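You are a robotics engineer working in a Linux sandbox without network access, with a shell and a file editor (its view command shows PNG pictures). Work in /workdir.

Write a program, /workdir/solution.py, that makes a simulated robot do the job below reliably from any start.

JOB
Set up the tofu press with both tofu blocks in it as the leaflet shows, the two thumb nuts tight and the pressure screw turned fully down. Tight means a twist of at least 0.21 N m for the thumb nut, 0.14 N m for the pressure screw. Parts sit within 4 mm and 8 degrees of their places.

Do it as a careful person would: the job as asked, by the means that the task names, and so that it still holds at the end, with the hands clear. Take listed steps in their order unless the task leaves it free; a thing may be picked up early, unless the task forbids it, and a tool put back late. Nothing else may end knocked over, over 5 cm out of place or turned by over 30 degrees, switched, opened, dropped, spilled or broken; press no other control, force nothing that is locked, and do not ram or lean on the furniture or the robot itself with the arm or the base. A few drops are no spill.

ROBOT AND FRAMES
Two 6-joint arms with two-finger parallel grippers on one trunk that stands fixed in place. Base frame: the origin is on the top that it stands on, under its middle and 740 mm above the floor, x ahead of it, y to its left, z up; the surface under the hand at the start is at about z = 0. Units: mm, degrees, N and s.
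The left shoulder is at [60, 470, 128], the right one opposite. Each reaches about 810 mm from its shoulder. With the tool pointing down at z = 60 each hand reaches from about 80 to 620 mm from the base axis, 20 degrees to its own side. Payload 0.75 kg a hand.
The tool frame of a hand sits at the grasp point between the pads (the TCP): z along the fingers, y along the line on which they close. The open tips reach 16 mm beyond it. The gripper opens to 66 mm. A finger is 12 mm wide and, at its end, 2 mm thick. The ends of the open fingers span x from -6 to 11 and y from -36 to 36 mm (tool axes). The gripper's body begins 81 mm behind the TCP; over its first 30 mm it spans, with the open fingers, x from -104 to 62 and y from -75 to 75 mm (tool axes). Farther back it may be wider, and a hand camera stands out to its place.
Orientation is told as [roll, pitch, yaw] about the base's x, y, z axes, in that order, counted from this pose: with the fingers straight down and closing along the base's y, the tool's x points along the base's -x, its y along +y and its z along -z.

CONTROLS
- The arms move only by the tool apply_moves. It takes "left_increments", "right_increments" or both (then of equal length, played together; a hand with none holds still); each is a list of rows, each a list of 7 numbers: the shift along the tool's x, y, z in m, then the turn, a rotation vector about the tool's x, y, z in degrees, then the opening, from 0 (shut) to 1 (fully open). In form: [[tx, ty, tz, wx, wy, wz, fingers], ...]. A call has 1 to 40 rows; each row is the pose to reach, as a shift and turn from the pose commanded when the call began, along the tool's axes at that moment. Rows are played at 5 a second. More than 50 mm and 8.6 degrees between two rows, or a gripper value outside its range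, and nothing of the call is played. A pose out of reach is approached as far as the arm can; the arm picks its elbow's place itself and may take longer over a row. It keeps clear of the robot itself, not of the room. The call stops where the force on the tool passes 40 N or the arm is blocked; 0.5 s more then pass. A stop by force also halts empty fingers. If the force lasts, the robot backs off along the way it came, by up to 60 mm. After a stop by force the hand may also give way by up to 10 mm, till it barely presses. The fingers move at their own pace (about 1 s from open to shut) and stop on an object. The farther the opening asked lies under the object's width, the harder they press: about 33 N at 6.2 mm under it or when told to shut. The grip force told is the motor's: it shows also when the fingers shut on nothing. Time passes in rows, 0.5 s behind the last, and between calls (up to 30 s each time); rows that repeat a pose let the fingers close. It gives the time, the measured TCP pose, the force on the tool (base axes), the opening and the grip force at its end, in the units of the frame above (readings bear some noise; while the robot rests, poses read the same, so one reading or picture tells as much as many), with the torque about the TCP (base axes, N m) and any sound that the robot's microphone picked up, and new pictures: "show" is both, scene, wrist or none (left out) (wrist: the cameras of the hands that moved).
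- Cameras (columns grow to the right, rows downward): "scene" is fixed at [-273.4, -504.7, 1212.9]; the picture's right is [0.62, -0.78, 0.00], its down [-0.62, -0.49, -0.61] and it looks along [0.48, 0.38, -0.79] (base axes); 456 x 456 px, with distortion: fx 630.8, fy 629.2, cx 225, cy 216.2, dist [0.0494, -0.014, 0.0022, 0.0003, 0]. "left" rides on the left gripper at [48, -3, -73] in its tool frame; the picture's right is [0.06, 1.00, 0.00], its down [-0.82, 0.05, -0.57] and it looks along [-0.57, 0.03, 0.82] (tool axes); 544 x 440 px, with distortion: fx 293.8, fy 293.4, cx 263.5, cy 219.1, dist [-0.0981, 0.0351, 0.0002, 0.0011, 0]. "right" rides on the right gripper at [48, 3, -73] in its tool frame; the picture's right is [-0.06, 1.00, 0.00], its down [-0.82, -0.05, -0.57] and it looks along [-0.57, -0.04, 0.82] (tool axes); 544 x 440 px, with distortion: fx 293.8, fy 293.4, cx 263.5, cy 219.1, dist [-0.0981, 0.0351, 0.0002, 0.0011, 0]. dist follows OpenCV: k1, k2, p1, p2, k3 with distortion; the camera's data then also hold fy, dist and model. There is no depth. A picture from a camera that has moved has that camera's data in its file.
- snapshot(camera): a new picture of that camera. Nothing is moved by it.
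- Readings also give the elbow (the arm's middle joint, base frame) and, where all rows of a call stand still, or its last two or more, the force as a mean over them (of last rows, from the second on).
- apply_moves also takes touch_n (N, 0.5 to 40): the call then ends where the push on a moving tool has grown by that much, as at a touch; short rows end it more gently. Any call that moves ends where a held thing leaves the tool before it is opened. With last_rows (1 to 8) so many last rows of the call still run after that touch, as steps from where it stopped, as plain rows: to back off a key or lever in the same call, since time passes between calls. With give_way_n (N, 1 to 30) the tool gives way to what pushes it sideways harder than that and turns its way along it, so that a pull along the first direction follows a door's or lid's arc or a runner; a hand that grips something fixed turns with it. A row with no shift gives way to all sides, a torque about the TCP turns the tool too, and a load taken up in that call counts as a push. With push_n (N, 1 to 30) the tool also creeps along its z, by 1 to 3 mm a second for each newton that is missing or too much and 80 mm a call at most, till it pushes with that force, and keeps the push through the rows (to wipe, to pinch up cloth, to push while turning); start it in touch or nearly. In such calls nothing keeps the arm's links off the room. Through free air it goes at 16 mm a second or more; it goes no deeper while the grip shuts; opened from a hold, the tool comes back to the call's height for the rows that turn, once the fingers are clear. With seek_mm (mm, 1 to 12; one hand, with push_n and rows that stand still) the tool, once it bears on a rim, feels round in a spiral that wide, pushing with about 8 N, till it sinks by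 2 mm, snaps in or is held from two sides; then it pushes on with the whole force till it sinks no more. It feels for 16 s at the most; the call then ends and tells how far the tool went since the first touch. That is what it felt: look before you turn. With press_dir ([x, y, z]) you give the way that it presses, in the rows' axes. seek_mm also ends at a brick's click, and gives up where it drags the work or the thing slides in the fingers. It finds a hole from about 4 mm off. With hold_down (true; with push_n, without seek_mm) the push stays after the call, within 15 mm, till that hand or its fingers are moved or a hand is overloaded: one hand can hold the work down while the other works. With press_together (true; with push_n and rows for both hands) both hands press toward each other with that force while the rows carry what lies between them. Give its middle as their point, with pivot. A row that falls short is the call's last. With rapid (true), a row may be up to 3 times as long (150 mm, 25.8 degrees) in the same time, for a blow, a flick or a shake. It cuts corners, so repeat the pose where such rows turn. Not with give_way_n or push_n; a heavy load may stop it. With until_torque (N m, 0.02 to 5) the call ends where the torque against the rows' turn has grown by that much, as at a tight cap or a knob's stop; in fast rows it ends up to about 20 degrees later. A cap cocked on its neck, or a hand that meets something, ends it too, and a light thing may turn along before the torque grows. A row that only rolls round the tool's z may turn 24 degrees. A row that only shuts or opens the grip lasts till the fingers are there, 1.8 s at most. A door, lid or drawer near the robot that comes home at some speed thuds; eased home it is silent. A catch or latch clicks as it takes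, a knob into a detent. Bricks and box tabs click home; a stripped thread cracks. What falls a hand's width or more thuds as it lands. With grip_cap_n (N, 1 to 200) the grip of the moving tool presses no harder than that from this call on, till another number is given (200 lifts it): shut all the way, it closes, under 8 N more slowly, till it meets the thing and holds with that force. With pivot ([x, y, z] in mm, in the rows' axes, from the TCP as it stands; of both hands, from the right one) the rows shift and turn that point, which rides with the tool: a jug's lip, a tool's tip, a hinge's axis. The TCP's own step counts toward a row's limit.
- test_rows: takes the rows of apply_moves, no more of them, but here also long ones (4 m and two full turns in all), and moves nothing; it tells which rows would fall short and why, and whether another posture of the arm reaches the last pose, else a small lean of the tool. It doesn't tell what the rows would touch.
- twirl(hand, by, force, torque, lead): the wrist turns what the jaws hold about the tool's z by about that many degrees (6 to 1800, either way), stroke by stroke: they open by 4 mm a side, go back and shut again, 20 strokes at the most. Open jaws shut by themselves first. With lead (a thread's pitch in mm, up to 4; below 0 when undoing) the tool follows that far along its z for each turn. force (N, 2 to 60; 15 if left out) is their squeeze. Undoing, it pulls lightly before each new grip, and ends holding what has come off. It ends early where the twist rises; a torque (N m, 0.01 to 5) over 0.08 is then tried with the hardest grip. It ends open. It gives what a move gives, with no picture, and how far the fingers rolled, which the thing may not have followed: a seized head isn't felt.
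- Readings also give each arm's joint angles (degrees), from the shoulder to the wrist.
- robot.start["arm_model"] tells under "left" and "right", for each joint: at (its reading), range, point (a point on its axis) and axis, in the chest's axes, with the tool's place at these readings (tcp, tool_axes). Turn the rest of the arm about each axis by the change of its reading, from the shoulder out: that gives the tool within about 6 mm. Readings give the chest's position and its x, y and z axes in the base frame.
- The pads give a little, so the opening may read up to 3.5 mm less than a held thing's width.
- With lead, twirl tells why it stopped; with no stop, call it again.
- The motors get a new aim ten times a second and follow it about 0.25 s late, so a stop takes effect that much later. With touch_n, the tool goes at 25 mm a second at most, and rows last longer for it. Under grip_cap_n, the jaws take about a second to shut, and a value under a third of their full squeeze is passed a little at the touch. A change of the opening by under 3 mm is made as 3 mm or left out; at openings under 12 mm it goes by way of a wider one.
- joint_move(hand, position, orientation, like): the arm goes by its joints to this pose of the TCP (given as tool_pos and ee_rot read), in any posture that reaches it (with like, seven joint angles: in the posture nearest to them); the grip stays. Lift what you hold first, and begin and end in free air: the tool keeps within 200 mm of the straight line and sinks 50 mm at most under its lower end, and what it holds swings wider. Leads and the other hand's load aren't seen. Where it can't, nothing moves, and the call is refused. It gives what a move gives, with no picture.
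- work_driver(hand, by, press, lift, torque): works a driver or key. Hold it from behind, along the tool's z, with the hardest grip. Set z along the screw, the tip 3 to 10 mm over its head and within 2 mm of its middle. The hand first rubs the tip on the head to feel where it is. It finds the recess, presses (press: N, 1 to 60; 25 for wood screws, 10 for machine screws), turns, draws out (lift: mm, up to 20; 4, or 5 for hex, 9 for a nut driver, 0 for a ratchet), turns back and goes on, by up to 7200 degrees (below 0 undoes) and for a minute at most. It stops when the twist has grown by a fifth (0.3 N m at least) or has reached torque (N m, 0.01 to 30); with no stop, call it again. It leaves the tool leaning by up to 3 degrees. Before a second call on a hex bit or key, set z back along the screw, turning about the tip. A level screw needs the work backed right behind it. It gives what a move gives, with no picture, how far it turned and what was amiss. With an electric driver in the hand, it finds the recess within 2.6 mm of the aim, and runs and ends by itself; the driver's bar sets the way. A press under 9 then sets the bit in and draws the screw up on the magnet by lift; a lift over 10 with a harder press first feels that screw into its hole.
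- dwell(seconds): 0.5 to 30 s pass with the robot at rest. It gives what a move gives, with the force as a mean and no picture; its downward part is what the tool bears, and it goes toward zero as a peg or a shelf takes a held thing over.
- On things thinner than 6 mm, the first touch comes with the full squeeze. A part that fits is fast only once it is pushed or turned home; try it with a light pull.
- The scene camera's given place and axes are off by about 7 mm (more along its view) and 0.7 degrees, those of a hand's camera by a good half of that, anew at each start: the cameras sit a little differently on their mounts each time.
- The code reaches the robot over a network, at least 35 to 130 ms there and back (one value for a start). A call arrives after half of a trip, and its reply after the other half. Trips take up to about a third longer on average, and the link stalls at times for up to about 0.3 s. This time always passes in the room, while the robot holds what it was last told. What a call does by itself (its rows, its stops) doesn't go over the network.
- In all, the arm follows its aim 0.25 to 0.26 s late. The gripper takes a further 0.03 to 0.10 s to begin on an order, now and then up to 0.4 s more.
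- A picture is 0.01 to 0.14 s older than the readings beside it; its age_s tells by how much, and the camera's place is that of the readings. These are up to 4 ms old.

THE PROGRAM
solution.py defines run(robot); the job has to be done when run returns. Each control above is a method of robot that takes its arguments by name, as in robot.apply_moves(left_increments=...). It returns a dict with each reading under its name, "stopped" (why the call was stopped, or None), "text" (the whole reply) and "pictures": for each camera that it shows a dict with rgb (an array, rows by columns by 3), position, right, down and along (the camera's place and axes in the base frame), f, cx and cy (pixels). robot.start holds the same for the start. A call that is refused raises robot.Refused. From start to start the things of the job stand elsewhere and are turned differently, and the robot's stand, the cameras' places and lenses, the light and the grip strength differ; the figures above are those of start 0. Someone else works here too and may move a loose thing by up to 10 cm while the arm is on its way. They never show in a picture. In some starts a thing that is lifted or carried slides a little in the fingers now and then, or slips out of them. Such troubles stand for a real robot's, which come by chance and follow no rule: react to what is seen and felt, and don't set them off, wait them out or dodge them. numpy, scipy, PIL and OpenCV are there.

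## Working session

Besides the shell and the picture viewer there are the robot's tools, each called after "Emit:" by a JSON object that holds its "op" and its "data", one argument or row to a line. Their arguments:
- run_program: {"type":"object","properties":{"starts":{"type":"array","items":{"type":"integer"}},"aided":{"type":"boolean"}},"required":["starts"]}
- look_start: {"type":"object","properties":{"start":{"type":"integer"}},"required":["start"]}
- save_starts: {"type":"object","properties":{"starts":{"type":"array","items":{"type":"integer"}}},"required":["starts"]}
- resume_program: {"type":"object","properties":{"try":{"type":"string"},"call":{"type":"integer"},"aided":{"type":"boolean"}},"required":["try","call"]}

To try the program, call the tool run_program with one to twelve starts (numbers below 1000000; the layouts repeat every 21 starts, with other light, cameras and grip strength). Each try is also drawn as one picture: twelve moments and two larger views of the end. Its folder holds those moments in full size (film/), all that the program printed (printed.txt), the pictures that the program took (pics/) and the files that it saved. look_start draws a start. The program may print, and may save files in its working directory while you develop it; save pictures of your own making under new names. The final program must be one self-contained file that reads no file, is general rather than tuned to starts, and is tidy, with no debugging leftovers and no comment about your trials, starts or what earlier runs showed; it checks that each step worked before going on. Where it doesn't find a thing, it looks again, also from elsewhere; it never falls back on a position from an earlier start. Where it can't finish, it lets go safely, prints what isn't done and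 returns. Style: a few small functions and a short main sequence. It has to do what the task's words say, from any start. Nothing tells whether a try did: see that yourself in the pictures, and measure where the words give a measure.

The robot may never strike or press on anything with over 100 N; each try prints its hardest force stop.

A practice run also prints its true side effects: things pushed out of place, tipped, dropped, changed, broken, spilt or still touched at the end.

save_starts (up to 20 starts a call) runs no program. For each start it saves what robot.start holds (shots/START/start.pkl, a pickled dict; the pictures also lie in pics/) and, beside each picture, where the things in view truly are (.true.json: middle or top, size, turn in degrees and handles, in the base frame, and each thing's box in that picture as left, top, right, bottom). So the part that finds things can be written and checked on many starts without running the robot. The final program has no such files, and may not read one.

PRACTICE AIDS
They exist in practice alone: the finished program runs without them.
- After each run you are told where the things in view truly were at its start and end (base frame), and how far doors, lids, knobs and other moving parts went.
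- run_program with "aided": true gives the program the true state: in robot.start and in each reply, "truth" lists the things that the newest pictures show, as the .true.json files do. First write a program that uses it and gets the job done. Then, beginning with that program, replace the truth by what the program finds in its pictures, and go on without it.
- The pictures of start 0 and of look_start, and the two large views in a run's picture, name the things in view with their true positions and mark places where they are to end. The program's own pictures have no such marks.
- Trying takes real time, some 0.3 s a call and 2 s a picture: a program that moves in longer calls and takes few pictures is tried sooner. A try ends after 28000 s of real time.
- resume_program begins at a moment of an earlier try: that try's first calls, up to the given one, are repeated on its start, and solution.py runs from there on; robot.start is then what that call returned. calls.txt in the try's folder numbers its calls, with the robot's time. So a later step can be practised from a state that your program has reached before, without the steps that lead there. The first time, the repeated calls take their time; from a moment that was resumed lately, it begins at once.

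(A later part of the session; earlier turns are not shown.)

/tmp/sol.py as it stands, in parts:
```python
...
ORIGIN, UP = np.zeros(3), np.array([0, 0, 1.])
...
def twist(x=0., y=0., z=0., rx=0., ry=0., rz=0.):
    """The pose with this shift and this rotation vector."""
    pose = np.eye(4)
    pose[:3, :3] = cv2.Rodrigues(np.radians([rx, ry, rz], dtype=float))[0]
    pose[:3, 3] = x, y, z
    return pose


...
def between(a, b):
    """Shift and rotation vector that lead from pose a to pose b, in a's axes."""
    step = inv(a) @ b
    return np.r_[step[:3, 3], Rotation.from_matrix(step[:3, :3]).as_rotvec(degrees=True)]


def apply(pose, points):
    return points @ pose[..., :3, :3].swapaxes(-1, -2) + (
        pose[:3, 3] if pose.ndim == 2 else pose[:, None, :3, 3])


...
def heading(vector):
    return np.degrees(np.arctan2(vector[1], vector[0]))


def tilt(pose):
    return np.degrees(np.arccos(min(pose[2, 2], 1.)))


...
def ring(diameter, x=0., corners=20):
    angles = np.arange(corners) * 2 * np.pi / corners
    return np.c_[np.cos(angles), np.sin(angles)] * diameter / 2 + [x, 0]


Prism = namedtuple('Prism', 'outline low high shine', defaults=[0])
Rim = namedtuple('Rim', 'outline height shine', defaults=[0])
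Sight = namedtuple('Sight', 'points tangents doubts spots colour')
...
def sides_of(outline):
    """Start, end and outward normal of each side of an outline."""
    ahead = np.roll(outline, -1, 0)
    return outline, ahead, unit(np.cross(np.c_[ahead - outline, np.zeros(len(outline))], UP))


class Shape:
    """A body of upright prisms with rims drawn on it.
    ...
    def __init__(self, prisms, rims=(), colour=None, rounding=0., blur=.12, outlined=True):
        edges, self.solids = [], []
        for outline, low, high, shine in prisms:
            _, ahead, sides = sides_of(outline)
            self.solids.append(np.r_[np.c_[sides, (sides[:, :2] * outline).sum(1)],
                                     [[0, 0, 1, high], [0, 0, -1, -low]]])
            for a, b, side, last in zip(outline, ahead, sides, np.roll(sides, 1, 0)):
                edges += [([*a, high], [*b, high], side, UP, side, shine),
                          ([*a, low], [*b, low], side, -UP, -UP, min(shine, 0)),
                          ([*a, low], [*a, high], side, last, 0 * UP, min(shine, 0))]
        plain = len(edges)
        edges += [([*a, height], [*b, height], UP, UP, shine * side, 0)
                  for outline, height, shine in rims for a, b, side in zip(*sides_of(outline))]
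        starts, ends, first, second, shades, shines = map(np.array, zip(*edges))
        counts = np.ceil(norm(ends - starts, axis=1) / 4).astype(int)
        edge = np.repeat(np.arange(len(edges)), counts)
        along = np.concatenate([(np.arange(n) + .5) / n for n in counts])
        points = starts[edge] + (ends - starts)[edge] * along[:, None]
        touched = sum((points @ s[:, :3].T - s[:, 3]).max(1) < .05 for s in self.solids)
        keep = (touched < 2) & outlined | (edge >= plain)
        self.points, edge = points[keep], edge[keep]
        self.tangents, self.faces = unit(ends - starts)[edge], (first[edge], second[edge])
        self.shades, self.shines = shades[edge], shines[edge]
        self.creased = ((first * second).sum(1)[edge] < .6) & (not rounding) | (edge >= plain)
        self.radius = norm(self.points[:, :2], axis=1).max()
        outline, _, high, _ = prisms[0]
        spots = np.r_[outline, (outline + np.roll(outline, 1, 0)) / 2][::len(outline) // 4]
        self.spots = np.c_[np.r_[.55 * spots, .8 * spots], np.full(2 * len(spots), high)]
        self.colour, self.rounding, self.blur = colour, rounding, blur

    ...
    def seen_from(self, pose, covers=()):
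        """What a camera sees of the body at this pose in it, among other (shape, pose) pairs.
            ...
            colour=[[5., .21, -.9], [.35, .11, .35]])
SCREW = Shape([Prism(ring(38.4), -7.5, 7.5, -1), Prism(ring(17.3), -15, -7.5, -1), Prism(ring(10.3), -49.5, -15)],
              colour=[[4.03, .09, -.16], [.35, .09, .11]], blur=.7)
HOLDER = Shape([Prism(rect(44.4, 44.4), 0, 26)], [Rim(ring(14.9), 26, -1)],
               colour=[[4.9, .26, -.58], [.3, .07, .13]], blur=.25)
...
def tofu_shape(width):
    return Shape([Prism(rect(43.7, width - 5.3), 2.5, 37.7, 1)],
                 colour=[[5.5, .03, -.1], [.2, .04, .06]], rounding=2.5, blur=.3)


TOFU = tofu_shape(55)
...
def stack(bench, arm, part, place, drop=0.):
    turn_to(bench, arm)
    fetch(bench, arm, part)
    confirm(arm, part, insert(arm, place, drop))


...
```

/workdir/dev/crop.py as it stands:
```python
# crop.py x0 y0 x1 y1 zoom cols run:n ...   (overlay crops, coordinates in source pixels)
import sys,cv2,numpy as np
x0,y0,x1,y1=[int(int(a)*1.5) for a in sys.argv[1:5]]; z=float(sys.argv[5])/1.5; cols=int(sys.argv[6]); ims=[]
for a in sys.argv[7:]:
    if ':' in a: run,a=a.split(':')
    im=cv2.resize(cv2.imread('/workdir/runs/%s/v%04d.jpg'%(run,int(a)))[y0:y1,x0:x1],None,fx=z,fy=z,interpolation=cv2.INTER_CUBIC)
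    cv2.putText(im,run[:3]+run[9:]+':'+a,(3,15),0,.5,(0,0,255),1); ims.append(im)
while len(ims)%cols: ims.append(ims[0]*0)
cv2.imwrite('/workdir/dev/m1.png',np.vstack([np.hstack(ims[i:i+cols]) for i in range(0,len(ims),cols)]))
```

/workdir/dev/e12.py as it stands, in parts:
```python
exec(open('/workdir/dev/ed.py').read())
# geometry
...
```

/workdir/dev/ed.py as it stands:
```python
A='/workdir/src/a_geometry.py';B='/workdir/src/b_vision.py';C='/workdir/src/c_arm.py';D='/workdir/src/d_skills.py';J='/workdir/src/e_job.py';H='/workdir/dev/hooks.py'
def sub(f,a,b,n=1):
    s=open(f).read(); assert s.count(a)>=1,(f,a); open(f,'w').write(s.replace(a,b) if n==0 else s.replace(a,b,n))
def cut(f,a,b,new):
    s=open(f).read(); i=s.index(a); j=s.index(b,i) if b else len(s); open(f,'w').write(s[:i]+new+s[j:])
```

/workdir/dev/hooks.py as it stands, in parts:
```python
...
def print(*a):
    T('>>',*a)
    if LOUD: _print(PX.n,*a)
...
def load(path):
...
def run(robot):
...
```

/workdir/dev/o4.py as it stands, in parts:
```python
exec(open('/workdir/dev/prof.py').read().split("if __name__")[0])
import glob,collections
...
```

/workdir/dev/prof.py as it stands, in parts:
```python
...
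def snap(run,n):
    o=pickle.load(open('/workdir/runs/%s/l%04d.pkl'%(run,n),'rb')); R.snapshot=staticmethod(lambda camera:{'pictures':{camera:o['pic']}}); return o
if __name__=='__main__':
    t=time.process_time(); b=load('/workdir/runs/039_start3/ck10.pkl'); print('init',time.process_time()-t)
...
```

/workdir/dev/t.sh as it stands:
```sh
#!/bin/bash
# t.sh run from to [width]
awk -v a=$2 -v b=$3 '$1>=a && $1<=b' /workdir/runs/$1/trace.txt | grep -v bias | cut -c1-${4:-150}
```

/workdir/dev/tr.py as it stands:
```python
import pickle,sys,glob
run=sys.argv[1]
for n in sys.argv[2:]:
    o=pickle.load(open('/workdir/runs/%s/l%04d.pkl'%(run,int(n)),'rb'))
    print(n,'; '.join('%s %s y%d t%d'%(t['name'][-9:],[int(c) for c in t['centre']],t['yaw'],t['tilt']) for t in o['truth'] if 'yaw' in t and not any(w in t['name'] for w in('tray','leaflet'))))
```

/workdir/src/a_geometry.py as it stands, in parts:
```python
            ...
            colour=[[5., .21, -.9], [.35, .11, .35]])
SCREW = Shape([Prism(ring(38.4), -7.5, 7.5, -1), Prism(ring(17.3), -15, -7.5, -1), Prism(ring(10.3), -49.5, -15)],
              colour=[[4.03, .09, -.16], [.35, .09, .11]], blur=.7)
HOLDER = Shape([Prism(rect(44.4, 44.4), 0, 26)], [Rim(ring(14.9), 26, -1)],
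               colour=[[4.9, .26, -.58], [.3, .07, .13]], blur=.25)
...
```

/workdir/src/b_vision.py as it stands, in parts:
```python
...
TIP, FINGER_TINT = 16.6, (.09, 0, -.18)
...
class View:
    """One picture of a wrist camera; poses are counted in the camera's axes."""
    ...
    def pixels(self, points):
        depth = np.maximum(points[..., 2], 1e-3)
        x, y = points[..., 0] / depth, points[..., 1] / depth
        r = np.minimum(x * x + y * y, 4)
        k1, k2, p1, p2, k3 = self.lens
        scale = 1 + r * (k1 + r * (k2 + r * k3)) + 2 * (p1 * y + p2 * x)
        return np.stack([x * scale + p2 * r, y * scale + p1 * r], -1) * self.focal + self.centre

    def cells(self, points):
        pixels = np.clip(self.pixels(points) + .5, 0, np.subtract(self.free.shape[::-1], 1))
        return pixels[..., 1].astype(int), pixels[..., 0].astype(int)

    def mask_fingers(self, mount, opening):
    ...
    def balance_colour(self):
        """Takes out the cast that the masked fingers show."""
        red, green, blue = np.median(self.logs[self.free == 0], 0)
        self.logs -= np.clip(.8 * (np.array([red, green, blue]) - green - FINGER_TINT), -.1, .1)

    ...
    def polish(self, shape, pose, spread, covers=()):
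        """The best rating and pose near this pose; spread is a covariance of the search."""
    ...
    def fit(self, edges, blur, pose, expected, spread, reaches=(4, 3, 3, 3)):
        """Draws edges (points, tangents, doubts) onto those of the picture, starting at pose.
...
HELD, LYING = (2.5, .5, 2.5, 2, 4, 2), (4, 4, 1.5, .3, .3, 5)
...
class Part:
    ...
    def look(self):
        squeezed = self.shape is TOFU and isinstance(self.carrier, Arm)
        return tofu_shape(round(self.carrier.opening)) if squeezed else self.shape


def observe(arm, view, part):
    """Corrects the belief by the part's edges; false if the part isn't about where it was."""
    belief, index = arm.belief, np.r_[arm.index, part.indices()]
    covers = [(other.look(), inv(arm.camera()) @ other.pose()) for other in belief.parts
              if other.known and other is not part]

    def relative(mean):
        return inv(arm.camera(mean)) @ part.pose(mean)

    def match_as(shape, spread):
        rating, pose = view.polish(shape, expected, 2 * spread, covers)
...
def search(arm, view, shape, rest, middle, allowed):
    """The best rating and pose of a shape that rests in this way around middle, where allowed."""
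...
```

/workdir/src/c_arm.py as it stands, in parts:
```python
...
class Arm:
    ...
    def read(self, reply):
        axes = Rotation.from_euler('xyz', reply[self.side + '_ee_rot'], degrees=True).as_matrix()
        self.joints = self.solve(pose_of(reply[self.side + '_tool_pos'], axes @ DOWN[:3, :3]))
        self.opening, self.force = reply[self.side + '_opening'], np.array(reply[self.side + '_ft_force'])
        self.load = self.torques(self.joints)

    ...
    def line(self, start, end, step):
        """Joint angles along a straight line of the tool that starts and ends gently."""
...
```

```bash
cd /workdir && dev/t.sh 045_start42 1232 1296 150 | grep -v "obs base\|obs cross\|obs thumb\|obs washer" | awk 'NR<=6 || NR>=24' | cut -c1-140; python3 dev/tr.py 045_start42 $(ls runs/045_start42/l12[5-9]*.pkl | sed 's/.*l\(....\).pkl/\1/') | tr ';' '\n' | grep "screw\|^[0-9]" | sed 's/ress base.*//' | tr '\n' ' '
```

```text
1232 apply r [ 317.8 -297.6  261.2] F [3.2 2.2 2.7] M 0.06 op 65.4 0.0 
1233    obs screw holder True r0.90 s1.00/87 shift [-0.  0. -0.  0.  0.  0.] at [ 435.  -309.4    3.4]
1233    search SCREW 0.55 [ 607.7 -167.2   23.4]
1233    search SCREW 0.49 [ 576.6 -176.3   54. ]
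1234 apply r [ 412.3 -280.2  256.6] F [-5.9 -4.1 -4.1] M 0.02 op 65.4 0.0 
1235    obs screw holder True r0.88 s0.98/94 shift [ 0.  -0.   0.1  0.   0.   0. ] at [ 435.1 -309.4    3.5]
1244 test every row is in reach
1245 apply r [ 473.5 -369.3  104.3] F [0.6 0.2 2.7] M 0.09 op 65.4 0.1 
1246 apply r [ 473.3 -368.7   84.2] F [0.6 1.  2.5] M -0.05 op 65.4 0.1 
1247    obs pressure screw True r0.69 s0.67/106 r0.68 s0.71/106 r0.76 s0.86/82 shift [-2.  -0.3  1.6 -1.5 10.2  3.3] at [ 496.8 -345.6   25.
1247    obs screw holder True r0.76 s0.85/68 r0.74 s0.89/68 shift [-0.1  0.1  0.1  0.   0.1 -0.1] at [ 435.  -309.6    3.6]
1248 apply r [ 479.3 -354.1   51.3] F [1.6 0.  2.1] M 0.06 op 57.4 0.1 
1249    obs pressure screw True r0.77 s0.76/106 r0.77 s0.85/104 shift [ 0.5 -0.3  0.2 -0.3 -0.9  7.8] at [ 497.1 -344.9   24.8]
1249    obs screw holder True r0.66 s0.88/44 r0.65 s0.87/41 shift [ 0. -0. -0.  0.  0.  0.] at [ 435.  -309.6    3.6]
1250 apply r [ 480.7 -350.9   47.1] F [ 2.  -1.3  1. ] M 0.04 op 51.5 0.1 
1251 apply r [ 482.1 -350.9   44.3] F [-4.5 -3.   0. ] M 0.04 op 51.5 0.1 
1252 apply r [ 483.9 -350.    40.5] F [-5.1 -0.7  1.4] M -0.01 op 51.5 0.0 
1253 apply r [ 485.9 -348.5   36.3] F [-5.2 -1.4 -0.2] M -0.06 op 51.5 0.0 
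1254 apply r [ 488.9 -348.8   33.3] F [-4.3 -1.9  1.7] M -0.01 op 51.5 0.0 
1255 apply r [ 490.  -348.1   28.8] F [-5.  -1.5  1.1] M 0.04 op 51.5 0.0 
1255    glide True [-0.3  0.2  0.9] [0.  0.1 0.2]
1256 apply r [ 491.3 -346.8   29.5] F [-2.6 -1.6  1.3] M 0.04 op 38.1 32.9 {'grip_cap_n': 200}
1257 apply r [ 491.4 -346.8   29.5] F [-3.5 -1.6  1.1] M 0.02 op 38.1 33.0 
1258 apply r [ 489.2 -347.3   65.8] F [-0.7  0.4 -3.2] M -0.01 op 38.1 32.8 
1259    obs pressure screw True r0.63 s0.65/66 r0.63 s0.77/66 r0.73 s0.97/68 shift [ 2.2 -0.4 -0.8 -1.5 -4.2  0.1] at [ 495.  -344.5   58.7]
1260 test every row is in reach
1261 apply r [229.6 -15.  234.2] F [ -1.2 -11.4  -5. ] M 0.02 op 38.1 33.1 
1262    obs pressure screw True r0.79 s1.00/68 shift [ 0.   0.  -0.  -0.1 -0.  -0. ] at [232.  -14.2 223.3]
1263 apply r [236.2 -21.3 210.9] F [-0.4  1.3  1.5] M -0.01 op 38.1 33.3 
1264 apply r [237.1 -21.4 203.6] F [0.1 1.8 0.7] M -0.01 op 38.1 33.2 
1265 apply r [236.7 -21.7 200.1] F [ 0.3 -1.1  0.4] M 0.08 op 38.1 33.0 
1266 apply r [237.  -21.  197.4] F [0.1 4.3 0.3] M -0.02 op 38.1 33.2 
1267 apply r [237.  -21.5 193.7] F [ 0.3 -0.2  1.4] M -0.05 op 38.1 32.6 
1267    glide True [-0.3  0.1  1. ] [-0.   0.4 -0.1]
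1267 >> lowered pressure screw 30 [ 0.   0.1 29. ] [-0.   0.4  0.1]
1268    obs pressure screw True r0.58 s0.54/72 r0.60 s0.65/82 r0.71 s0.85/85 shift [ 2.1 -0.4 -4.   2.3  8.5 -0.1] at [245.4 -25.1 180. ]
1269 apply r [239.2 -22.8 191.5] F [-1.3  0.3  0.2] M -0.08 op 38.1 33.3 
1270 apply r [239.8 -22.7 190.3] F [0.2 0.4 3.9] M 0.08 op 38.1 33.3 
1271 apply r [239.1 -22.7 190.1] F [-0.4  5.9  7.8] M -0.03 op 38.1 33.8 
1271    glide False [-0.6 -0.2 -4.3] [ 0.6 -5.5 -0.6]
1271 >> lowered pressure screw 18 [ 4.2 -3.  22. ] [-1.7 -5.3 -0.3]
1272 apply r [238.3 -22.4 207.5] F [ 0.7 -1.1 -3.6] M 0.03 op 38.1 32.2 
1273 apply r [221.9 -13.1 229.2] F [-0.2  2.2 -2.8] M -0.1 op 38.1 32.6 
1274    obs pressure screw True r0.82 s0.84/70 r0.81 s0.98/70 shift [-0.4  0.1  0.  -0.1 -0.4 -0. ] at [226.1 -13.1 214.8]
1275 apply r [235.4 -21.4 216.6] F [0.  1.5 2. ] M -0.06 op 38.1 33.3 
1276 apply r [234.4 -18.8 211.5] F [-0.3 -6.6 -0.2] M -0.03 op 38.1 32.3 
1277 apply r [234.  -19.9 206.3] F [-0.1  1.5  1.5] M -0.02 op 38.1 33.3 
1278 apply r [233.5 -19.7 202.6] F [ 0.1 -0.2  1.8] M -0.01 op 38.1 33.1 
1279 apply r [233.9 -18.4 199.1] F [0.4 0.8 1.4] M -0.04 op 38.1 33.4 
1280 apply r [233.5 -18.8 196.3] F [ 0.3 -2.6  0.8] M 0.0 op 38.1 32.9 
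1280    glide True [ 0.4 -0.2  0.5] [-0.2  0.1  0.1]
1280 >> lowered pressure screw 30 [-0.4  0.4 29.5] [0.2 0.1 0.1]
1281    obs pressure screw True r0.71 s0.88/73 r0.76 s0.97/70 shift [-0.4  0.  -0.   0.  -0.3 -0.2] at [243.1 -23.3 184.3]
1282 apply r [234.2 -19.  191.8] F [ 0.3 -0.5  1.4] M -0.01 op 38.1 32.5 
1283 apply r [234.1 -18.8 189.6] F [1.  1.1 1.6] M -0.05 op 38.1 32.9 
1284 apply r [233.3 -19.  188.5] F [-0.9  6.   7.6] M -0.01 op 38.1 33.7 
1285 apply r [233.  -18.6 188.4] F [-1.   6.4  9.2] M -0.07 op 38.1 32.9 
1285    glide False [-0.2 -0.1 -3.5] [ 0.2  1.8 -0.1]
1285 >> lowered pressure screw 18 [-1.2  0.9 21.5] [ 0.1  1.8 -0.1]
1286 apply r [235.1 -20.4 189. ] F [-0.8  9.8  7.1] M -0.05 op 38.1 33.4 
1287 apply r [234.3 -20.2 188.9] F [-0.6 -5.8 13.6] M 0.05 op 38.1 32.8 
1287    glide False [  0.1  -0.2 -13.6] [ 0.1 -0.2 -0.8]
1287 >> lowered pressure screw 8 [-0.4 -0.5 21.6] [-0.8 -0.1  0.2]
1288 apply r [232.7 -19.7 173.3] F [-0.6  0.9  2.7] M -0.09 op 48.0 0.2  heard: thud
1289 apply r [232.7 -19.7 173.1] F [0.6 1.4 1.6] M -0.08 op 48.0 0.0 
1290 apply r [196.7   3.  177.7] F [  0.1 -12.2  -1.5] M 0.07 op 48.0 0.1 
1291 test every row is in reach
1292 apply r [197.2  -6.7 223.6] F [-0.4  3.  -1.6] M 0.05 op 48.0 0.2  right hand out of reach, approached as far as the arm can: row 3 (ro
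1293 apply r [196.9  -7.7 226. ] F [ 0.  14.1  2. ] M 0.07 op 58.0 0.0  right hand out of reach, approached as far as the arm can: row 1 (ro
1294 apply r [196.9  -7.4 232.4] F [-0.1 -3.9 -1.9] M -0.03 op 58.0 0.0 
1295    obs pressure screw False r0.19 r0.29 r0.26 r0.36 shift [0. 0. 0. 0. 0. 0.] at [244.  -24.4 176.2]
1295 >> pressure screw: the pressure screw is not seen on its thread
1296 apply l [265.6 422.5 259.7] F [-1.   0.  -0.4] M -0.02 op 66.0 0.1 
1259   ure screw [512, -338, 61] y-59 t90 1262   ure screw [223, -9, 204] y134 t29 1268   ure screw [243, -24, 160] y135 t2 1274   ure screw [219, -9, 196] y135 t20 1281   ure screw [244, -25, 163] y135 t8 1295   ure screw [521, 83, 14] y-145 t70 
```

```bash
cd /workdir && for d in runs/043* runs/045*; do x=$(grep "lowered pressure" $d/trace.txt | sed 's/>> lowered pressure screw//; s/\] \[.*//' | tr -s ' ' | tr '\n' '|'); [ -n "$x" ] && echo ${d:5} $x; done; python3 dev/crop.py 170 90 370 300 1.8 4 045_start42:1262 1268 1274 1281
```

```text
043_start1 688 30 [ 0.4 -0.5 30.5|693 18 [-0.1 0.3 24.3|702 30 [ 0.5 -0.1 28.7|706 18 [ 0.9 -0.6 24.3|715 30 [-0.4 0.3 29.2|721 18 [ 2.3 -1.2 17.8|726 8 [ 3.9 -1.8 12.4|
043_start2 759 30 [ 0.2 -0.1 29.8|763 18 [ 0.7 -0.2 18.5|767 8 [ 0.2 -0.6 11.2|
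043_start8 736 30 [-0.3 -0.5 30.6|741 18 [-0.1 1. 21.8|749 30 [ 1.2 0.1 30.1|753 18 [ 0.1 0.3 18.9|757 8 [ 0.5 0. 11. |
045_start14 699 30 [-0.7 -0.5 29.6|703 18 [ 0.1 -0.3 18.4|708 8 [-0.5 -0.7 11.6|
045_start26 986 30 [ 0.2 0.8 29.7|991 18 [ 0.7 0.3 17.8|994 8 [ 0.6 0.4 11.8|
045_start30 746 30 [-0.3 0.8 29.4|751 18 [-0. 1.2 16.5|758 8 [1.1 0.6 9.7|
045_start34 819 30 [-0.6 0.1 31.1|822 18 [-1. 1. 16.6|826 8 [-1. 0.2 11. |
045_start42 1267 30 [ 0. 0.1 29. |1271 18 [ 4.2 -3. 22. |1280 30 [-0.4 0.4 29.5|1285 18 [-1.2 0.9 21.5|1287 8 [-0.4 -0.5 21.6|
045_start70 879 30 [ 0.8 -0.5 29.7|884 18 [-0.3 0.2 16. |887 8 [-0.3 0.3 11.4|
045_start94 780 30 [-0.5 -0.1 29.8|785 18 [-0.3 0.7 18.9|791 8 [ 0.8 0.7 10.7|
```

View /workdir/dev/m1.png

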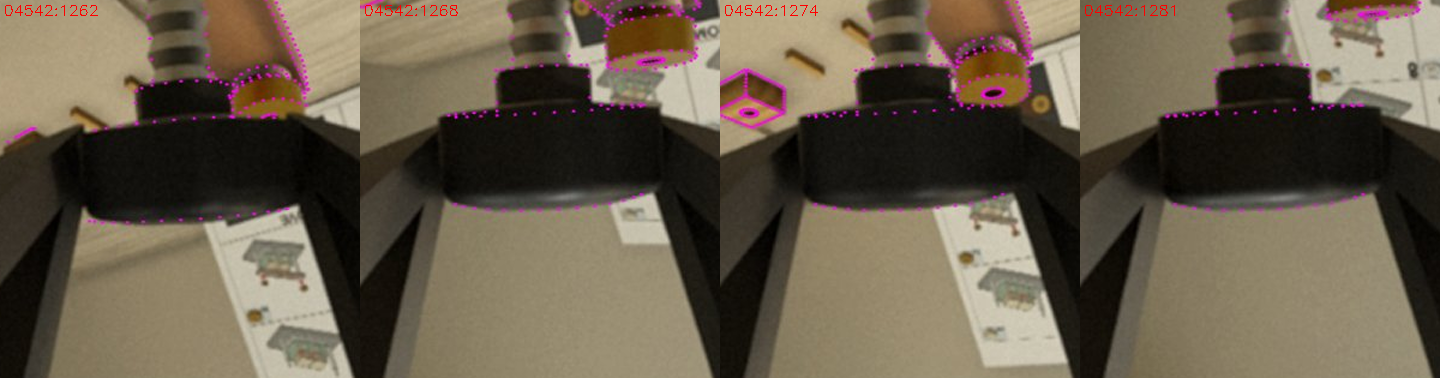

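```bash
cd /workdir && cat > dev/raw.py <<'E'
# raw.py x0 y0 x1 y1 zoom cols gamma run:n ...
import sys,cv2,numpy as np,pickle
x0,y0,x1,y1=map(int,sys.argv[1:5]); z=float(sys.argv[5]); cols=int(sys.argv[6]); g=float(sys.argv[7]); ims=[]
for a in sys.argv[8:]:
    if ':' in a: run,a=a.split(':')
    im=pickle.load(open('/workdir/runs/%s/l%04d.pkl'%(run,int(a)),'rb'))['pic']['rgb'][y0:y1,x0:x1,::-1]
    im=np.ascontiguousarray(cv2.resize(np.uint8(255*(im/255.)**g),None,fx=z,fy=z,interpolation=cv2.INTER_CUBIC))
    cv2.putText(im,run[:3]+run[9:]+':'+a,(3,15),0,.5,(0,0,255),1); ims.append(im)
while len(ims)%cols: ims.append(ims[0]*0)
cv2.imwrite('/workdir/dev/m1.png',np.vstack([np.hstack(ims[i:i+cols]) for i in range(0,len(ims),cols)]))
E
python3 dev/raw.py 190 10 350 230 2.4 4 .55 045_start42:1262 1268 1247 045_start14:700; python3 - <<'E'
import pickle
o=pickle.load(open('/workdir/runs/045_start42/l1268.pkl','rb'))
print([t for t in o['truth'] if 'screw' in t['name']])
E
```

```text
[{'name': 'pressure screw', 'centre': [243.0, -24.0, 160.0], 'size': [40.0, 40.0, 57.0], 'yaw': 135.0, 'tilt': 2, 'foot_top_z': [130.0, 189.0]}]
```

View /workdir/dev/m1.png

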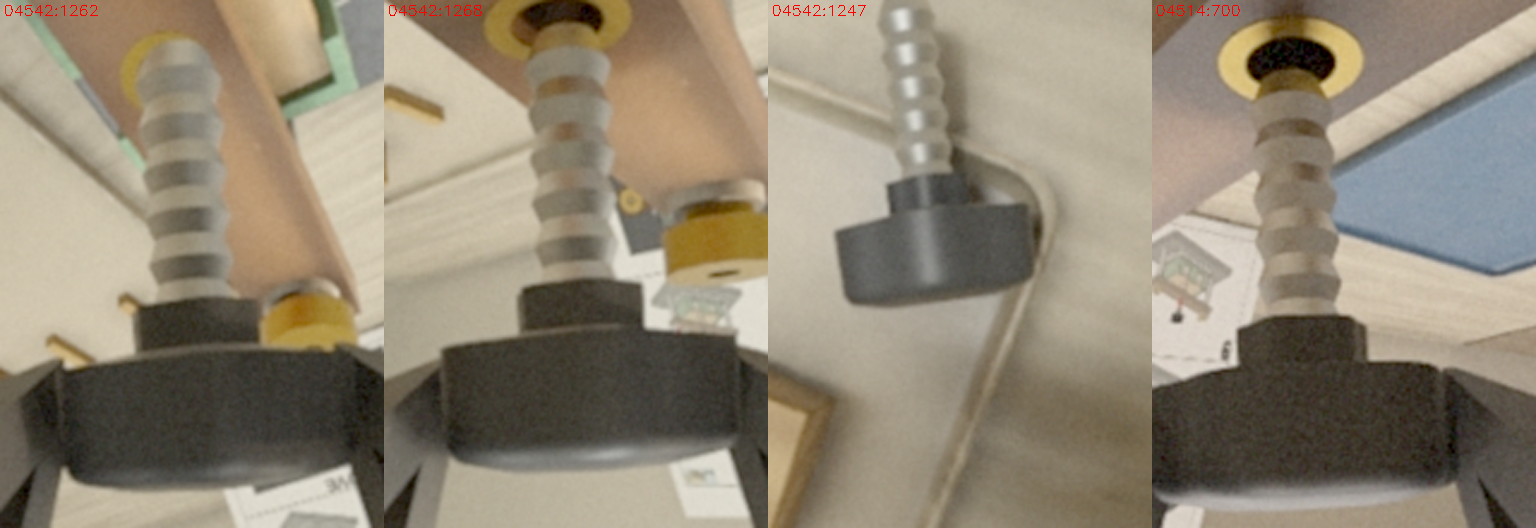

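```bash
cd /workdir && cat > dev/o5.py <<'E'
exec(open('/workdir/dev/prof.py').read().split("if __name__")[0])
ims=[]
for run,n in (('045_start14',700),('045_start26',987),('045_start30',747),('045_start34',820),('045_start70',880),('045_start94',781)):
    o=pickle.load(open('/workdir/runs/%s/l%04d.pkl'%(run,n),'rb')); v=View(o['pic'])
    P=[p for nm,p,h in o['parts'] if 'pressure' in nm][0]; t=[t for t in o['truth'] if 'screw' in t['name']][0]; print(t['tilt'],round(tilt(P),1),t['centre'],(P@[0,0,-21,1]).round(1))
    eye=apply(inv(P),o['cam'][:3,3]); print(eye.round(1)); Q=P@twist(rz=heading(eye))
    S=9; y,z=np.meshgrid(np.arange(-13,13,1/S),np.arange(12,-55,-1/S))
    px=v.pixels(apply(inv(o['cam'])@Q,np.stack([0*y,y,z],-1).reshape(-1,3))).reshape(*y.shape,2).astype(np.float32)
    im=cv2.remap(np.uint8(255*(o['pic']['rgb'][...,::-1]/255.)**.7),px,None,cv2.INTER_CUBIC)
    for zz in range(10,-55,-5): r=int((12-zz)*S); cv2.line(im,(0,r),(25,r),(0,0,255)); cv2.putText(im,str(zz),(2,r-2),0,.4,(0,0,255))
    for yy in (-6,0,6): c=int((13+yy)*S); im[::6,c]=(255,0,0)
    ims.append(im)
cv2.imwrite('/workdir/dev/m1.png',np.hstack(ims))
E
python3 dev/o5.py
```

```text
1 0.2 [231.0, -24.0, 161.0] [233.2 -23.8 162.5   1. ]
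[-94.1   4.7   7.3]
2 0.8 [240.0, -31.0, 161.0] [243.6 -31.5 161.1   1. ]
[-91.9  -3.   11.7]
2 0.5 [236.0, -27.0, 164.0] [239.1 -23.8 163.9   1. ]
[-77.2 -11.9  35.5]
2 0.9 [226.0, -23.0, 163.0] [230.6 -22.1 164.1   1. ]
[-97.8   6.3   2.3]
3 1.1 [244.0, -28.0, 160.0] [243.  -28.4 161.8   1. ]
[-94.4   1.2   6. ]
0 0.5 [250.0, -28.0, 162.0] [248.4 -27.4 162.5   1. ]
[-88.9   3.1   6.6]
```

View /workdir/dev/m1.png

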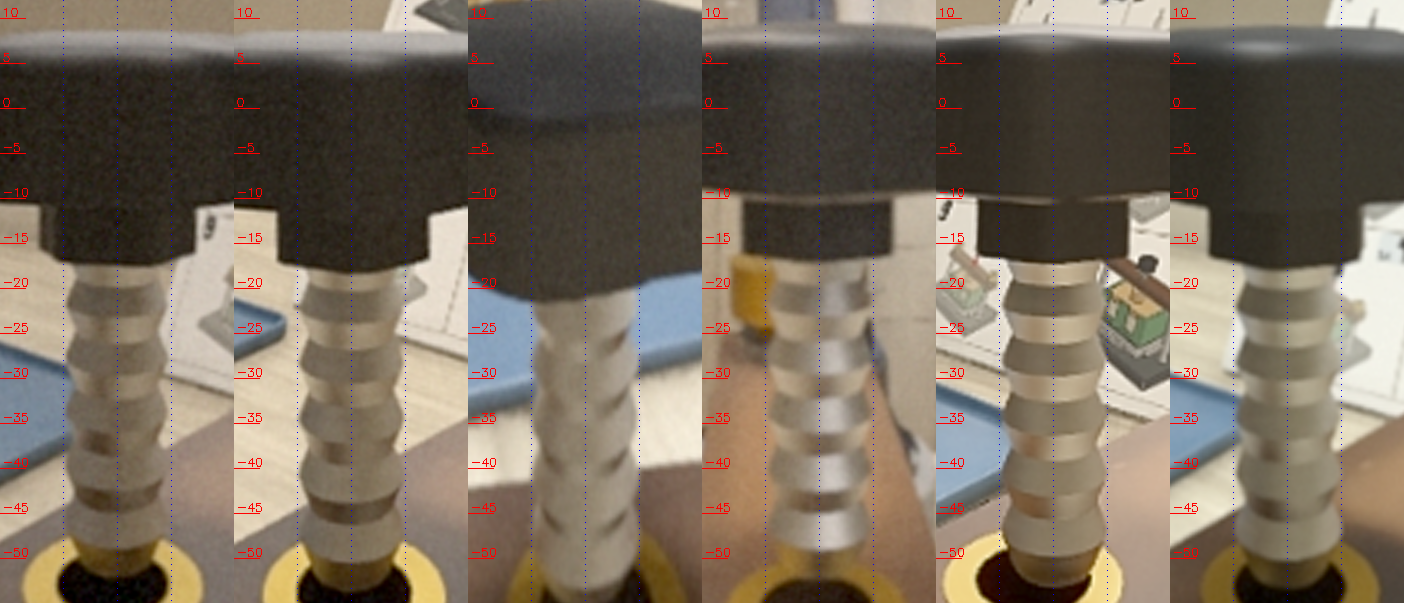

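```bash
cd /workdir && python3 - <<'E'
exec(open('/workdir/dev/ed.py').read())
sub(A,"Rim = namedtuple('Rim', 'outline height shine', defaults=[0])","Rim = namedtuple('Rim', 'outline height shine girdles', defaults=[0, False])")
sub(A,"""        edges += [([*a, height], [*b, height], UP, UP, shine * side, 0)
                  for outline, height, shine in rims for a, b, side in zip(*sides_of(outline))]
""","""        edges += [([*a, height], [*b, height], *[side if girdles else UP] * 2, shine * side, 0)
                  for outline, height, shine, girdles in rims for a, b, side in zip(*sides_of(outline))]
""")
cut(A,"SCREW = Shape(","HOLDER =","""SCREW, SCREW_CLOSE = (
    Shape([Prism(ring(38.4), -7.5, 7.5, -1), Prism(ring(17.3), -15, -7.5, -1), Prism(ring(10.2), -49.4, -15)],
          [Rim(ring(11.2 if k % 2 else 10.25, corners=14), -18.1 - 3.13 * k, 0, True) for k in range(creases)],
          colour=[[4.03, .09, -.16], [.35, .09, .11]], blur=blur) for creases, blur in ((0, .7), (10, .35)))
""")
cut(B,"        squeezed = self.shape is TOFU","\n\ndef observe","""        if isinstance(self.carrier, Arm) and self.shape in (TOFU, SCREW):
            return tofu_shape(round(self.carrier.opening)) if self.shape is TOFU else SCREW_CLOSE
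        return self.shape
""")
E
cat > dev/o6.py <<'E'
exec(open('/workdir/dev/prof.py').read().split("if __name__")[0])
import glob
np.set_printoptions(precision=1,suppress=True,linewidth=200)
res={0:[],1:[]}
for f in sorted(glob.glob('/workdir/runs/045_start*/l*.pkl')):
    if int(f[-8:-4])<680: continue
    o=pickle.load(open(f,'rb')); P=[p for nm,p,h in o['parts'] if 'pressure' in nm and h]
    t=[t for t in o['truth'] if 'pressure screw' in t['name']]
    if not P or not t or t[0]['tilt']>60: continue
    v=View(o['pic']); v.mask_fingers(o['mount'],o['opening']); v.balance_colour(); P=P[0]; out=[]
    J=np.zeros((6,6)); piv=o['tcp']@twist(z=TIP-4)
    for k in range(6): J[:,k]=between(P,piv@twist(*.01*np.eye(6)[k])@inv(piv)@P)/.01
    S=J*(2*np.array(HELD))**2@J.T+.01*np.eye(6)
    for m,sh in enumerate((SCREW,SCREW_CLOSE)):
        ts=[]
        for d in ((0,0,0,0,0,0),(2,0,-3,0,5,0),(-3,0,2,0,-5,0)):
            E=inv(o['cam'])@piv@twist(*d)@inv(piv)@P
            r,pose=v.polish(sh,E,2*S); s=sh.seen_from(pose); shown=v.free[v.cells(apply(pose,s.points))]>0
            pose,I,g,share=v.fit([x[shown] for x in s[:3]],sh.blur,pose,E,S); ts.append(tilt(o['cam']@pose))
        out+= [np.array(ts),'r%.2f s%.2f'%(r,share)]
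        if t[0]['tilt']>10: res[m]+=[x-t[0]['tilt'] for x in ts]
    print(f[14:-4],t[0]['tilt'],'%.1f'%tilt(P),*out)
for m in res: print(np.mean(res[m]),np.std(res[m]))
E
python3 dev/o6.py
```

```text
045_start14/l0694 28 27.6 [26.3 26.2 26.6] r0.75 s0.92 [26.3 26.3 26.8] r0.70 s0.92
045_start14/l0700 1 0.2 [1.2 1.6 0.9] r0.73 s0.93 [2.  1.5 0.7] r0.72 s0.85
045_start26/l0981 30 28.1 [28.7 28.4 29.1] r0.75 s0.95 [28.1 28.5 29.5] r0.69 s0.85
045_start26/l0987 2 0.8 [1.4 3.5 1.1] r0.77 s0.94 [0.4 1.6 0.8] r0.78 s0.89
045_start30/l0741 29 27.8 [28.  28.  27.9] r0.74 s0.88 [28.3 28.3 27.7] r0.70 s0.74
045_start30/l0747 2 0.5 [0.7 0.7 0.7] r0.78 s0.91 [1.5 1.4 0.9] r0.78 s0.81
045_start34/l0814 29 28.1 [28.3 28.  28.6] r0.77 s0.96 [28.5 28.3 28.5] r0.74 s0.91
045_start34/l0820 2 0.9 [1.8 2.1 1.9] r0.76 s0.88 [3.2 2.2 3.2] r0.74 s0.93
045_start42/l1262 29 27.6 [27.5 27.5 28.2] r0.79 s0.98 [27.5 22.5 28. ] r0.73 s0.91
045_start42/l1268 2 8.6 [3.4 3.  3.8] r0.72 s0.96 [4.1 3.4 4. ] r0.72 s0.91
045_start42/l1274 20 27.5 [22.5 19.9 22.7] r0.79 s0.98 [19.9 16.2 20.7] r0.72 s0.87
045_start42/l1281 8 0.6 [6.2 7.  8.3] r0.76 s0.90 [12.   5.7  5.2] r0.69 s0.93
045_start70/l0874 31 28.4 [30.4 30.3 30.8] r0.78 s0.99 [30.8 30.4 31.3] r0.76 s0.93
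045_start70/l0880 3 1.1 [2.7 2.5 2.7] r0.79 s0.99 [2.9 2.7 3. ] r0.75 s0.87
045_start94/l0775 28 27.8 [27.3 26.9 27.4] r0.74 s0.93 [26.8 26.7 27.2] r0.68 s0.88
045_start94/l0781 0 0.5 [5.1 4.6 0.7] r0.77 s0.85 [0.3 1.7 1.1] r0.70 s0.84
-0.6916556949668067 1.0790671464612238
-1.1922288142585062 1.394209620685701
```

```bash
cd /workdir && python3 - <<'E'
exec(open('/workdir/dev/ed.py').read())
sub(A,"Rim = namedtuple('Rim', 'outline height shine girdles', defaults=[0, False])","Rim = namedtuple('Rim', 'outline height shine', defaults=[0])")
sub(A,"""        edges += [([*a, height], [*b, height], *[side if girdles else UP] * 2, shine * side, 0)
                  for outline, height, shine, girdles in rims for a, b, side in zip(*sides_of(outline))]
""","""        edges += [([*a, height], [*b, height], UP, UP, shine * side, 0)
                  for outline, height, shine in rims for a, b, side in zip(*sides_of(outline))]
""")
cut(A,"SCREW, SCREW_CLOSE","HOLDER =","""SCREW = Shape([Prism(ring(38.4), -7.5, 7.5, -1), Prism(ring(17.3), -15, -7.5, -1), Prism(ring(10.3), -49.5, -15)],
              colour=[[4.03, .09, -.16], [.35, .09, .11]], blur=.7)
""")
cut(B,"        if isinstance(self.carrier, Arm) and self.shape in (TOFU, SCREW)","\n\ndef observe","""        squeezed = self.shape is TOFU and isinstance(self.carrier, Arm)
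        return tofu_shape(round(self.carrier.opening)) if squeezed else self.shape
""")
import glob,re,collections,numpy as np
D_=collections.defaultdict(list)
for f in glob.glob('/workdir/runs/04[35]_start*/trace.txt'):
    for l in open(f):
        m=re.search(r'lowered (\D+) (\S+) \[([^\]]*)\]',l)
        if m: D_[m.group(1),float(m.group(2))].append(float(m.group(3).split()[2]))
for k in sorted(D_): print(k,len(D_[k]),np.sort(D_[k])[[0,len(D_[k])//2,-4,-3,-2,-1]])
E
dev/t.sh 045_start46 684 700 150 | grep -v "obs [bctw]";  dev/t.sh 045_start34 718 727 150 | grep -v "obs [bctw]"; dev/t.sh 045_start90 630 640 150
```

```text
('cross bar', 0.0) 16 [1.4 1.6 1.7 1.8 1.9 1.9]
('cross bar', 22.5) 16 [19.5 21.9 23.3 23.4 23.6 23.7]
('cross bar', 34.5) 16 [31.4 34.3 34.8 34.9 34.9 35.4]
('drip pan', 0.0) 22 [-0.9  0.9  1.4  1.6  1.8  1.8]
('drip pan', 3.0) 22 [0.3 2.6 3.5 3.8 3.9 4.1]
('drip pan', 15.0) 22 [13.1 14.8 15.8 16.  16.  16.1]
('mold', 0.0) 22 [0.6 1.3 1.7 1.7 1.9 2. ]
('mold', 9.0) 23 [ 6.   9.1 10.1 10.1 11.4 15.2]
('mold', 21.0) 23 [18.1 20.2 22.  22.2 27.2 31.6]
('pressing plate', 0.0) 16 [-1.4  0.2  0.8  0.9  1.   1. ]
('pressing plate', 8.0) 16 [6.1 7.6 8.3 8.7 8.8 9.1]
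('pressing plate', 20.0) 16 [18.3 19.9 20.3 20.4 21.  21.2]
('pressure screw', 8.0) 10 [ 9.7 11.4 11.6 11.8 12.4 21.6]
('pressure screw', 18.0) 14 [16.  18.9 21.8 22.  24.3 24.3]
('pressure screw', 30.0) 14 [28.7 29.7 30.1 30.5 30.6 31.1]
('thumb nut', 1.5) 30 [6.4 7.2 7.5 7.6 7.8 8.4]
('thumb nut', 14.5) 30 [ 9.7 14.2 15.1 15.1 15.2 15.4]
('tofu block', 8.0) 43 [5.8 7.8 8.8 8.8 8.9 9.4]
('tofu block', 48.0) 44 [44.7 48.1 49.  49.1 49.2 57.2]
('tofu block', 60.0) 44 [52.3 59.6 60.7 60.7 60.7 61. ]
('washer', 4.0) 32 [2.9 4.3 4.9 5.  5.1 5.6]
('washer', 6.5) 35 [ 3.2  6.3  7.7 12.4 13.  13.1]
('washer', 18.5) 35 [14.3 18.3 19.2 19.3 19.3 19.6]
684 apply r [ 212.8 -300.6   22.7] F [-1.6 -0.7  0.6] M -0.08 op 20.1 0.1 
685 apply r [ 212.9 -300.6   22.7] F [-1.6 -1.4  0.2] M -0.09 op 20.1 0.1 
686 apply r [ 213.3 -300.    74.6] F [ 2.1 -0.4 -3.1] M 0.0 op 20.1 0.1 
687 apply r [ 162.  -353.5  260.1] F [ 0.5 -0.1 -3. ] M -0.04 op 20.1 0.0 
688    obs screw holder True r0.54 s0.90/22 shift [-0. -0.  0. -0.  0.  0.] at [ 385.3 -364.9    4.3]
688    search SCREW 0.74 [ 115.6 -389.6   23. ]
688    search SCREW 0.62 [ 189.6 -328.9   53.3]
689 apply r [ 101.6 -403.8  118.5] F [-0.8 -0.5  1.9] M -0.05 op 20.1 0.1 
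690    search SCREW 0.5 [  67.8 -433.1   23.9]
690    search SCREW 0.53 [ 175.7 -346.8   54.3]
691 apply r [ 312.4 -289.2  256. ] F [-3.7 -2.8 -3.3] M 0.03 op 20.1 0.0 
692    obs screw holder True r0.91 s0.96/113 shift [-0.   0.1  0.  -0.  -0.   0. ] at [ 385.2 -365.     4.3]
692    search SCREW 0.58 [557.8 -34.9  23.2]
692    search SCREW 0.53 [ 529.9 -123.2   53.9]
693 apply r [ 409.4 -268.9  256.8] F [-4.8 -3.2 -3.2] M 0.05 op 20.1 0.0 
694    obs screw holder True r0.79 s1.00/39 shift [ 0.  -0.1  0.   0.  -0.   0. ] at [ 385.2 -364.9    4.3]
694    search SCREW 0.63 [ 655.9 -121.8   22.6]
694    search SCREW 0.47 [ 630.9 -145.7   53. ]
695 apply r [ 583.2 -141.9  173.5] F [-2.1  0.   2. ] M -0.05 op 19.8 0.1  stopped in row 14 (right hand): the force on the tool passed its limit at 4
695 >> pressure screw: the right arm was stopped: stopped in row 14 (right hand): the force on the tool passed its limit at 40 N (the readings are fro
696 apply l [251.1 425.7 262.8] F [-0.7  0.4 -0.5] M 0.02 op 66.0 0.1 
697 apply r [ 578.9 -137.9  174.2] F [-2.2 -0.2  0.1] M -0.06 op 31.7 0.1 
698 apply r [ 584.5 -142.9  232.3] F [-7.6 -4.1 -2.8] M -0.04 op 32.0 0.1 
699 apply r [ 164.3 -352.8  263.7] F [3.6 0.5 2.6] M 0.03 op 32.0 0.0 
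700    obs screw holder False r0.30 r0.29 r0.37 r0.38 shift [0. 0. 0. 0. 0. 0.] at [ 385.2 -364.9    4.3]
700    search SCREW 0.74 [ 115.8 -389.7   23.1]
700    search SCREW 0.61 [ 191.5 -328.2   53.4]
718 apply r [133.3 -12.4 148.9] F [0.7 1.5 1.7] M 0.05 op 47.8 0.1 
719 apply r [133.8 -13.6 187.1] F [-0.4 -0.1 -3.4] M -0.04 op 47.8 0.0 
720 apply r [133.9 -13.2 188.2] F [-0.4  0.5 -3.6] M -0.05 op 65.8 0.0 
721 >> off thumb nut [-0.7  0.8  0.2 -0.  -0.  -1.2]
721 >> == step 11 pressure screw
722 apply r [ 314.5 -294.7  264.4] F [3.9 2.7 2.6] M 0.08 op 65.8 0.1 
723    obs screw holder True r0.90 s0.96/113 shift [ 0.   0.1  0.  -0.  -0.   0. ] at [ 385.4 -363.7    3.3]
723    search SCREW 0.57 [ 553.6 -159.8   23.9]
723    search SCREW 0.51 [ 526.  -169.6   53.4]
724 apply r [ 413.  -270.   255.6] F [-5.6 -3.  -3.8] M 0.07 op 65.8 0.1 
725    obs screw holder True r0.83 s1.00/47 shift [-0. -0.  0.  0.  0. -0.] at [ 385.4 -363.6    3.3]
725    search SCREW 0.62 [ 670.6 -182.3   23.6]
725    search SCREW 0.45 [ 523.1 -170.2   52.3]
726 apply r [ 603.  -196.8  171.6] F [-0.5  0.6  2.8] M 0.13 op 66.1 0.0  stopped in row 14 (right hand): the force on the tool passed its limit at 46
726 >> pressure screw: the right arm was stopped: stopped in row 14 (right hand): the force on the tool passed its limit at 46 N (the readings are fro
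727 apply l [255.  427.4 259.8] F [-0.2 -0.2 -0.1] M -0.01 op 65.5 0.0 
630 apply r [156.7 -14.5 187.2] F [ 0.1  0.  -3.4] M 0.07 op 48.0 0.0 
631 apply r [156.9 -14.6 188.2] F [ 0.8  2.8 -2.1] M 0.04 op 65.9 0.0 
632    obs base True r0.76 s0.96/72 shift [ 0.2  0.  -0.   0.   0.  -0. ] at [245.5 -24.1  -0.5]
632    obs cross bar True r0.53 s0.94/31 shift [-0. -0.  0.  0.  0. -0.] at [245.4 -23.3 113.3]
632    obs thumb nut True r0.91 s0.92/60 shift [ 0.2 -0.7 -0.3 -0.  -0.   1.4] at [154.4 -11.7 133.4]
632 >> off thumb nut [ 0.2 -0.7 -0.3 -0.  -0.   1.4]
632 >> == step 11 pressure screw
633 apply r [ 311.3 -296.   261.3] F [-1.1 -0.1 -3.7] M 0.08 op 65.9 0.1 
634    obs screw holder True r0.86 s1.00/91 shift [-0.  0.  0. -0.  0.  0.] at [ 432.  -308.1    3.9]
634    search SCREW 0.69 [ 569.2 -212.1   22.2]
634    search SCREW 0.5 [ 539.6 -224.8   52.6]
635 apply r [ 538.  -232.2  112.6] F [2.  1.2 2. ] M -0.02 op 65.9 0.0 
636    search SCREW 0.6 [ 573.5 -209.8   22.7]
636    search SCREW 0.37 [ 557.4 -221.7   52. ]
637 apply r [ 411.7 -276.2  259.1] F [5.8 3.1 2.5] M 0.08 op 65.9 0.0 
638    obs screw holder True r0.92 s1.00/94 shift [0.  0.  0.1 0.  0.  0. ] at [ 431.9 -308.1    3.9]
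638    search SCREW 0.63 [697.4 -96.8  22.5]
638    search SCREW 0.48 [ 700. -111.   53.]
639 >> pressure screw: the right arm refused to move: row 13 steps farther than a row can; nothing moved
640 apply l [267.4 427.2 261.8] F [ 0.2 -0.7  0.1] M 0.05 op 65.6 0.1 
```

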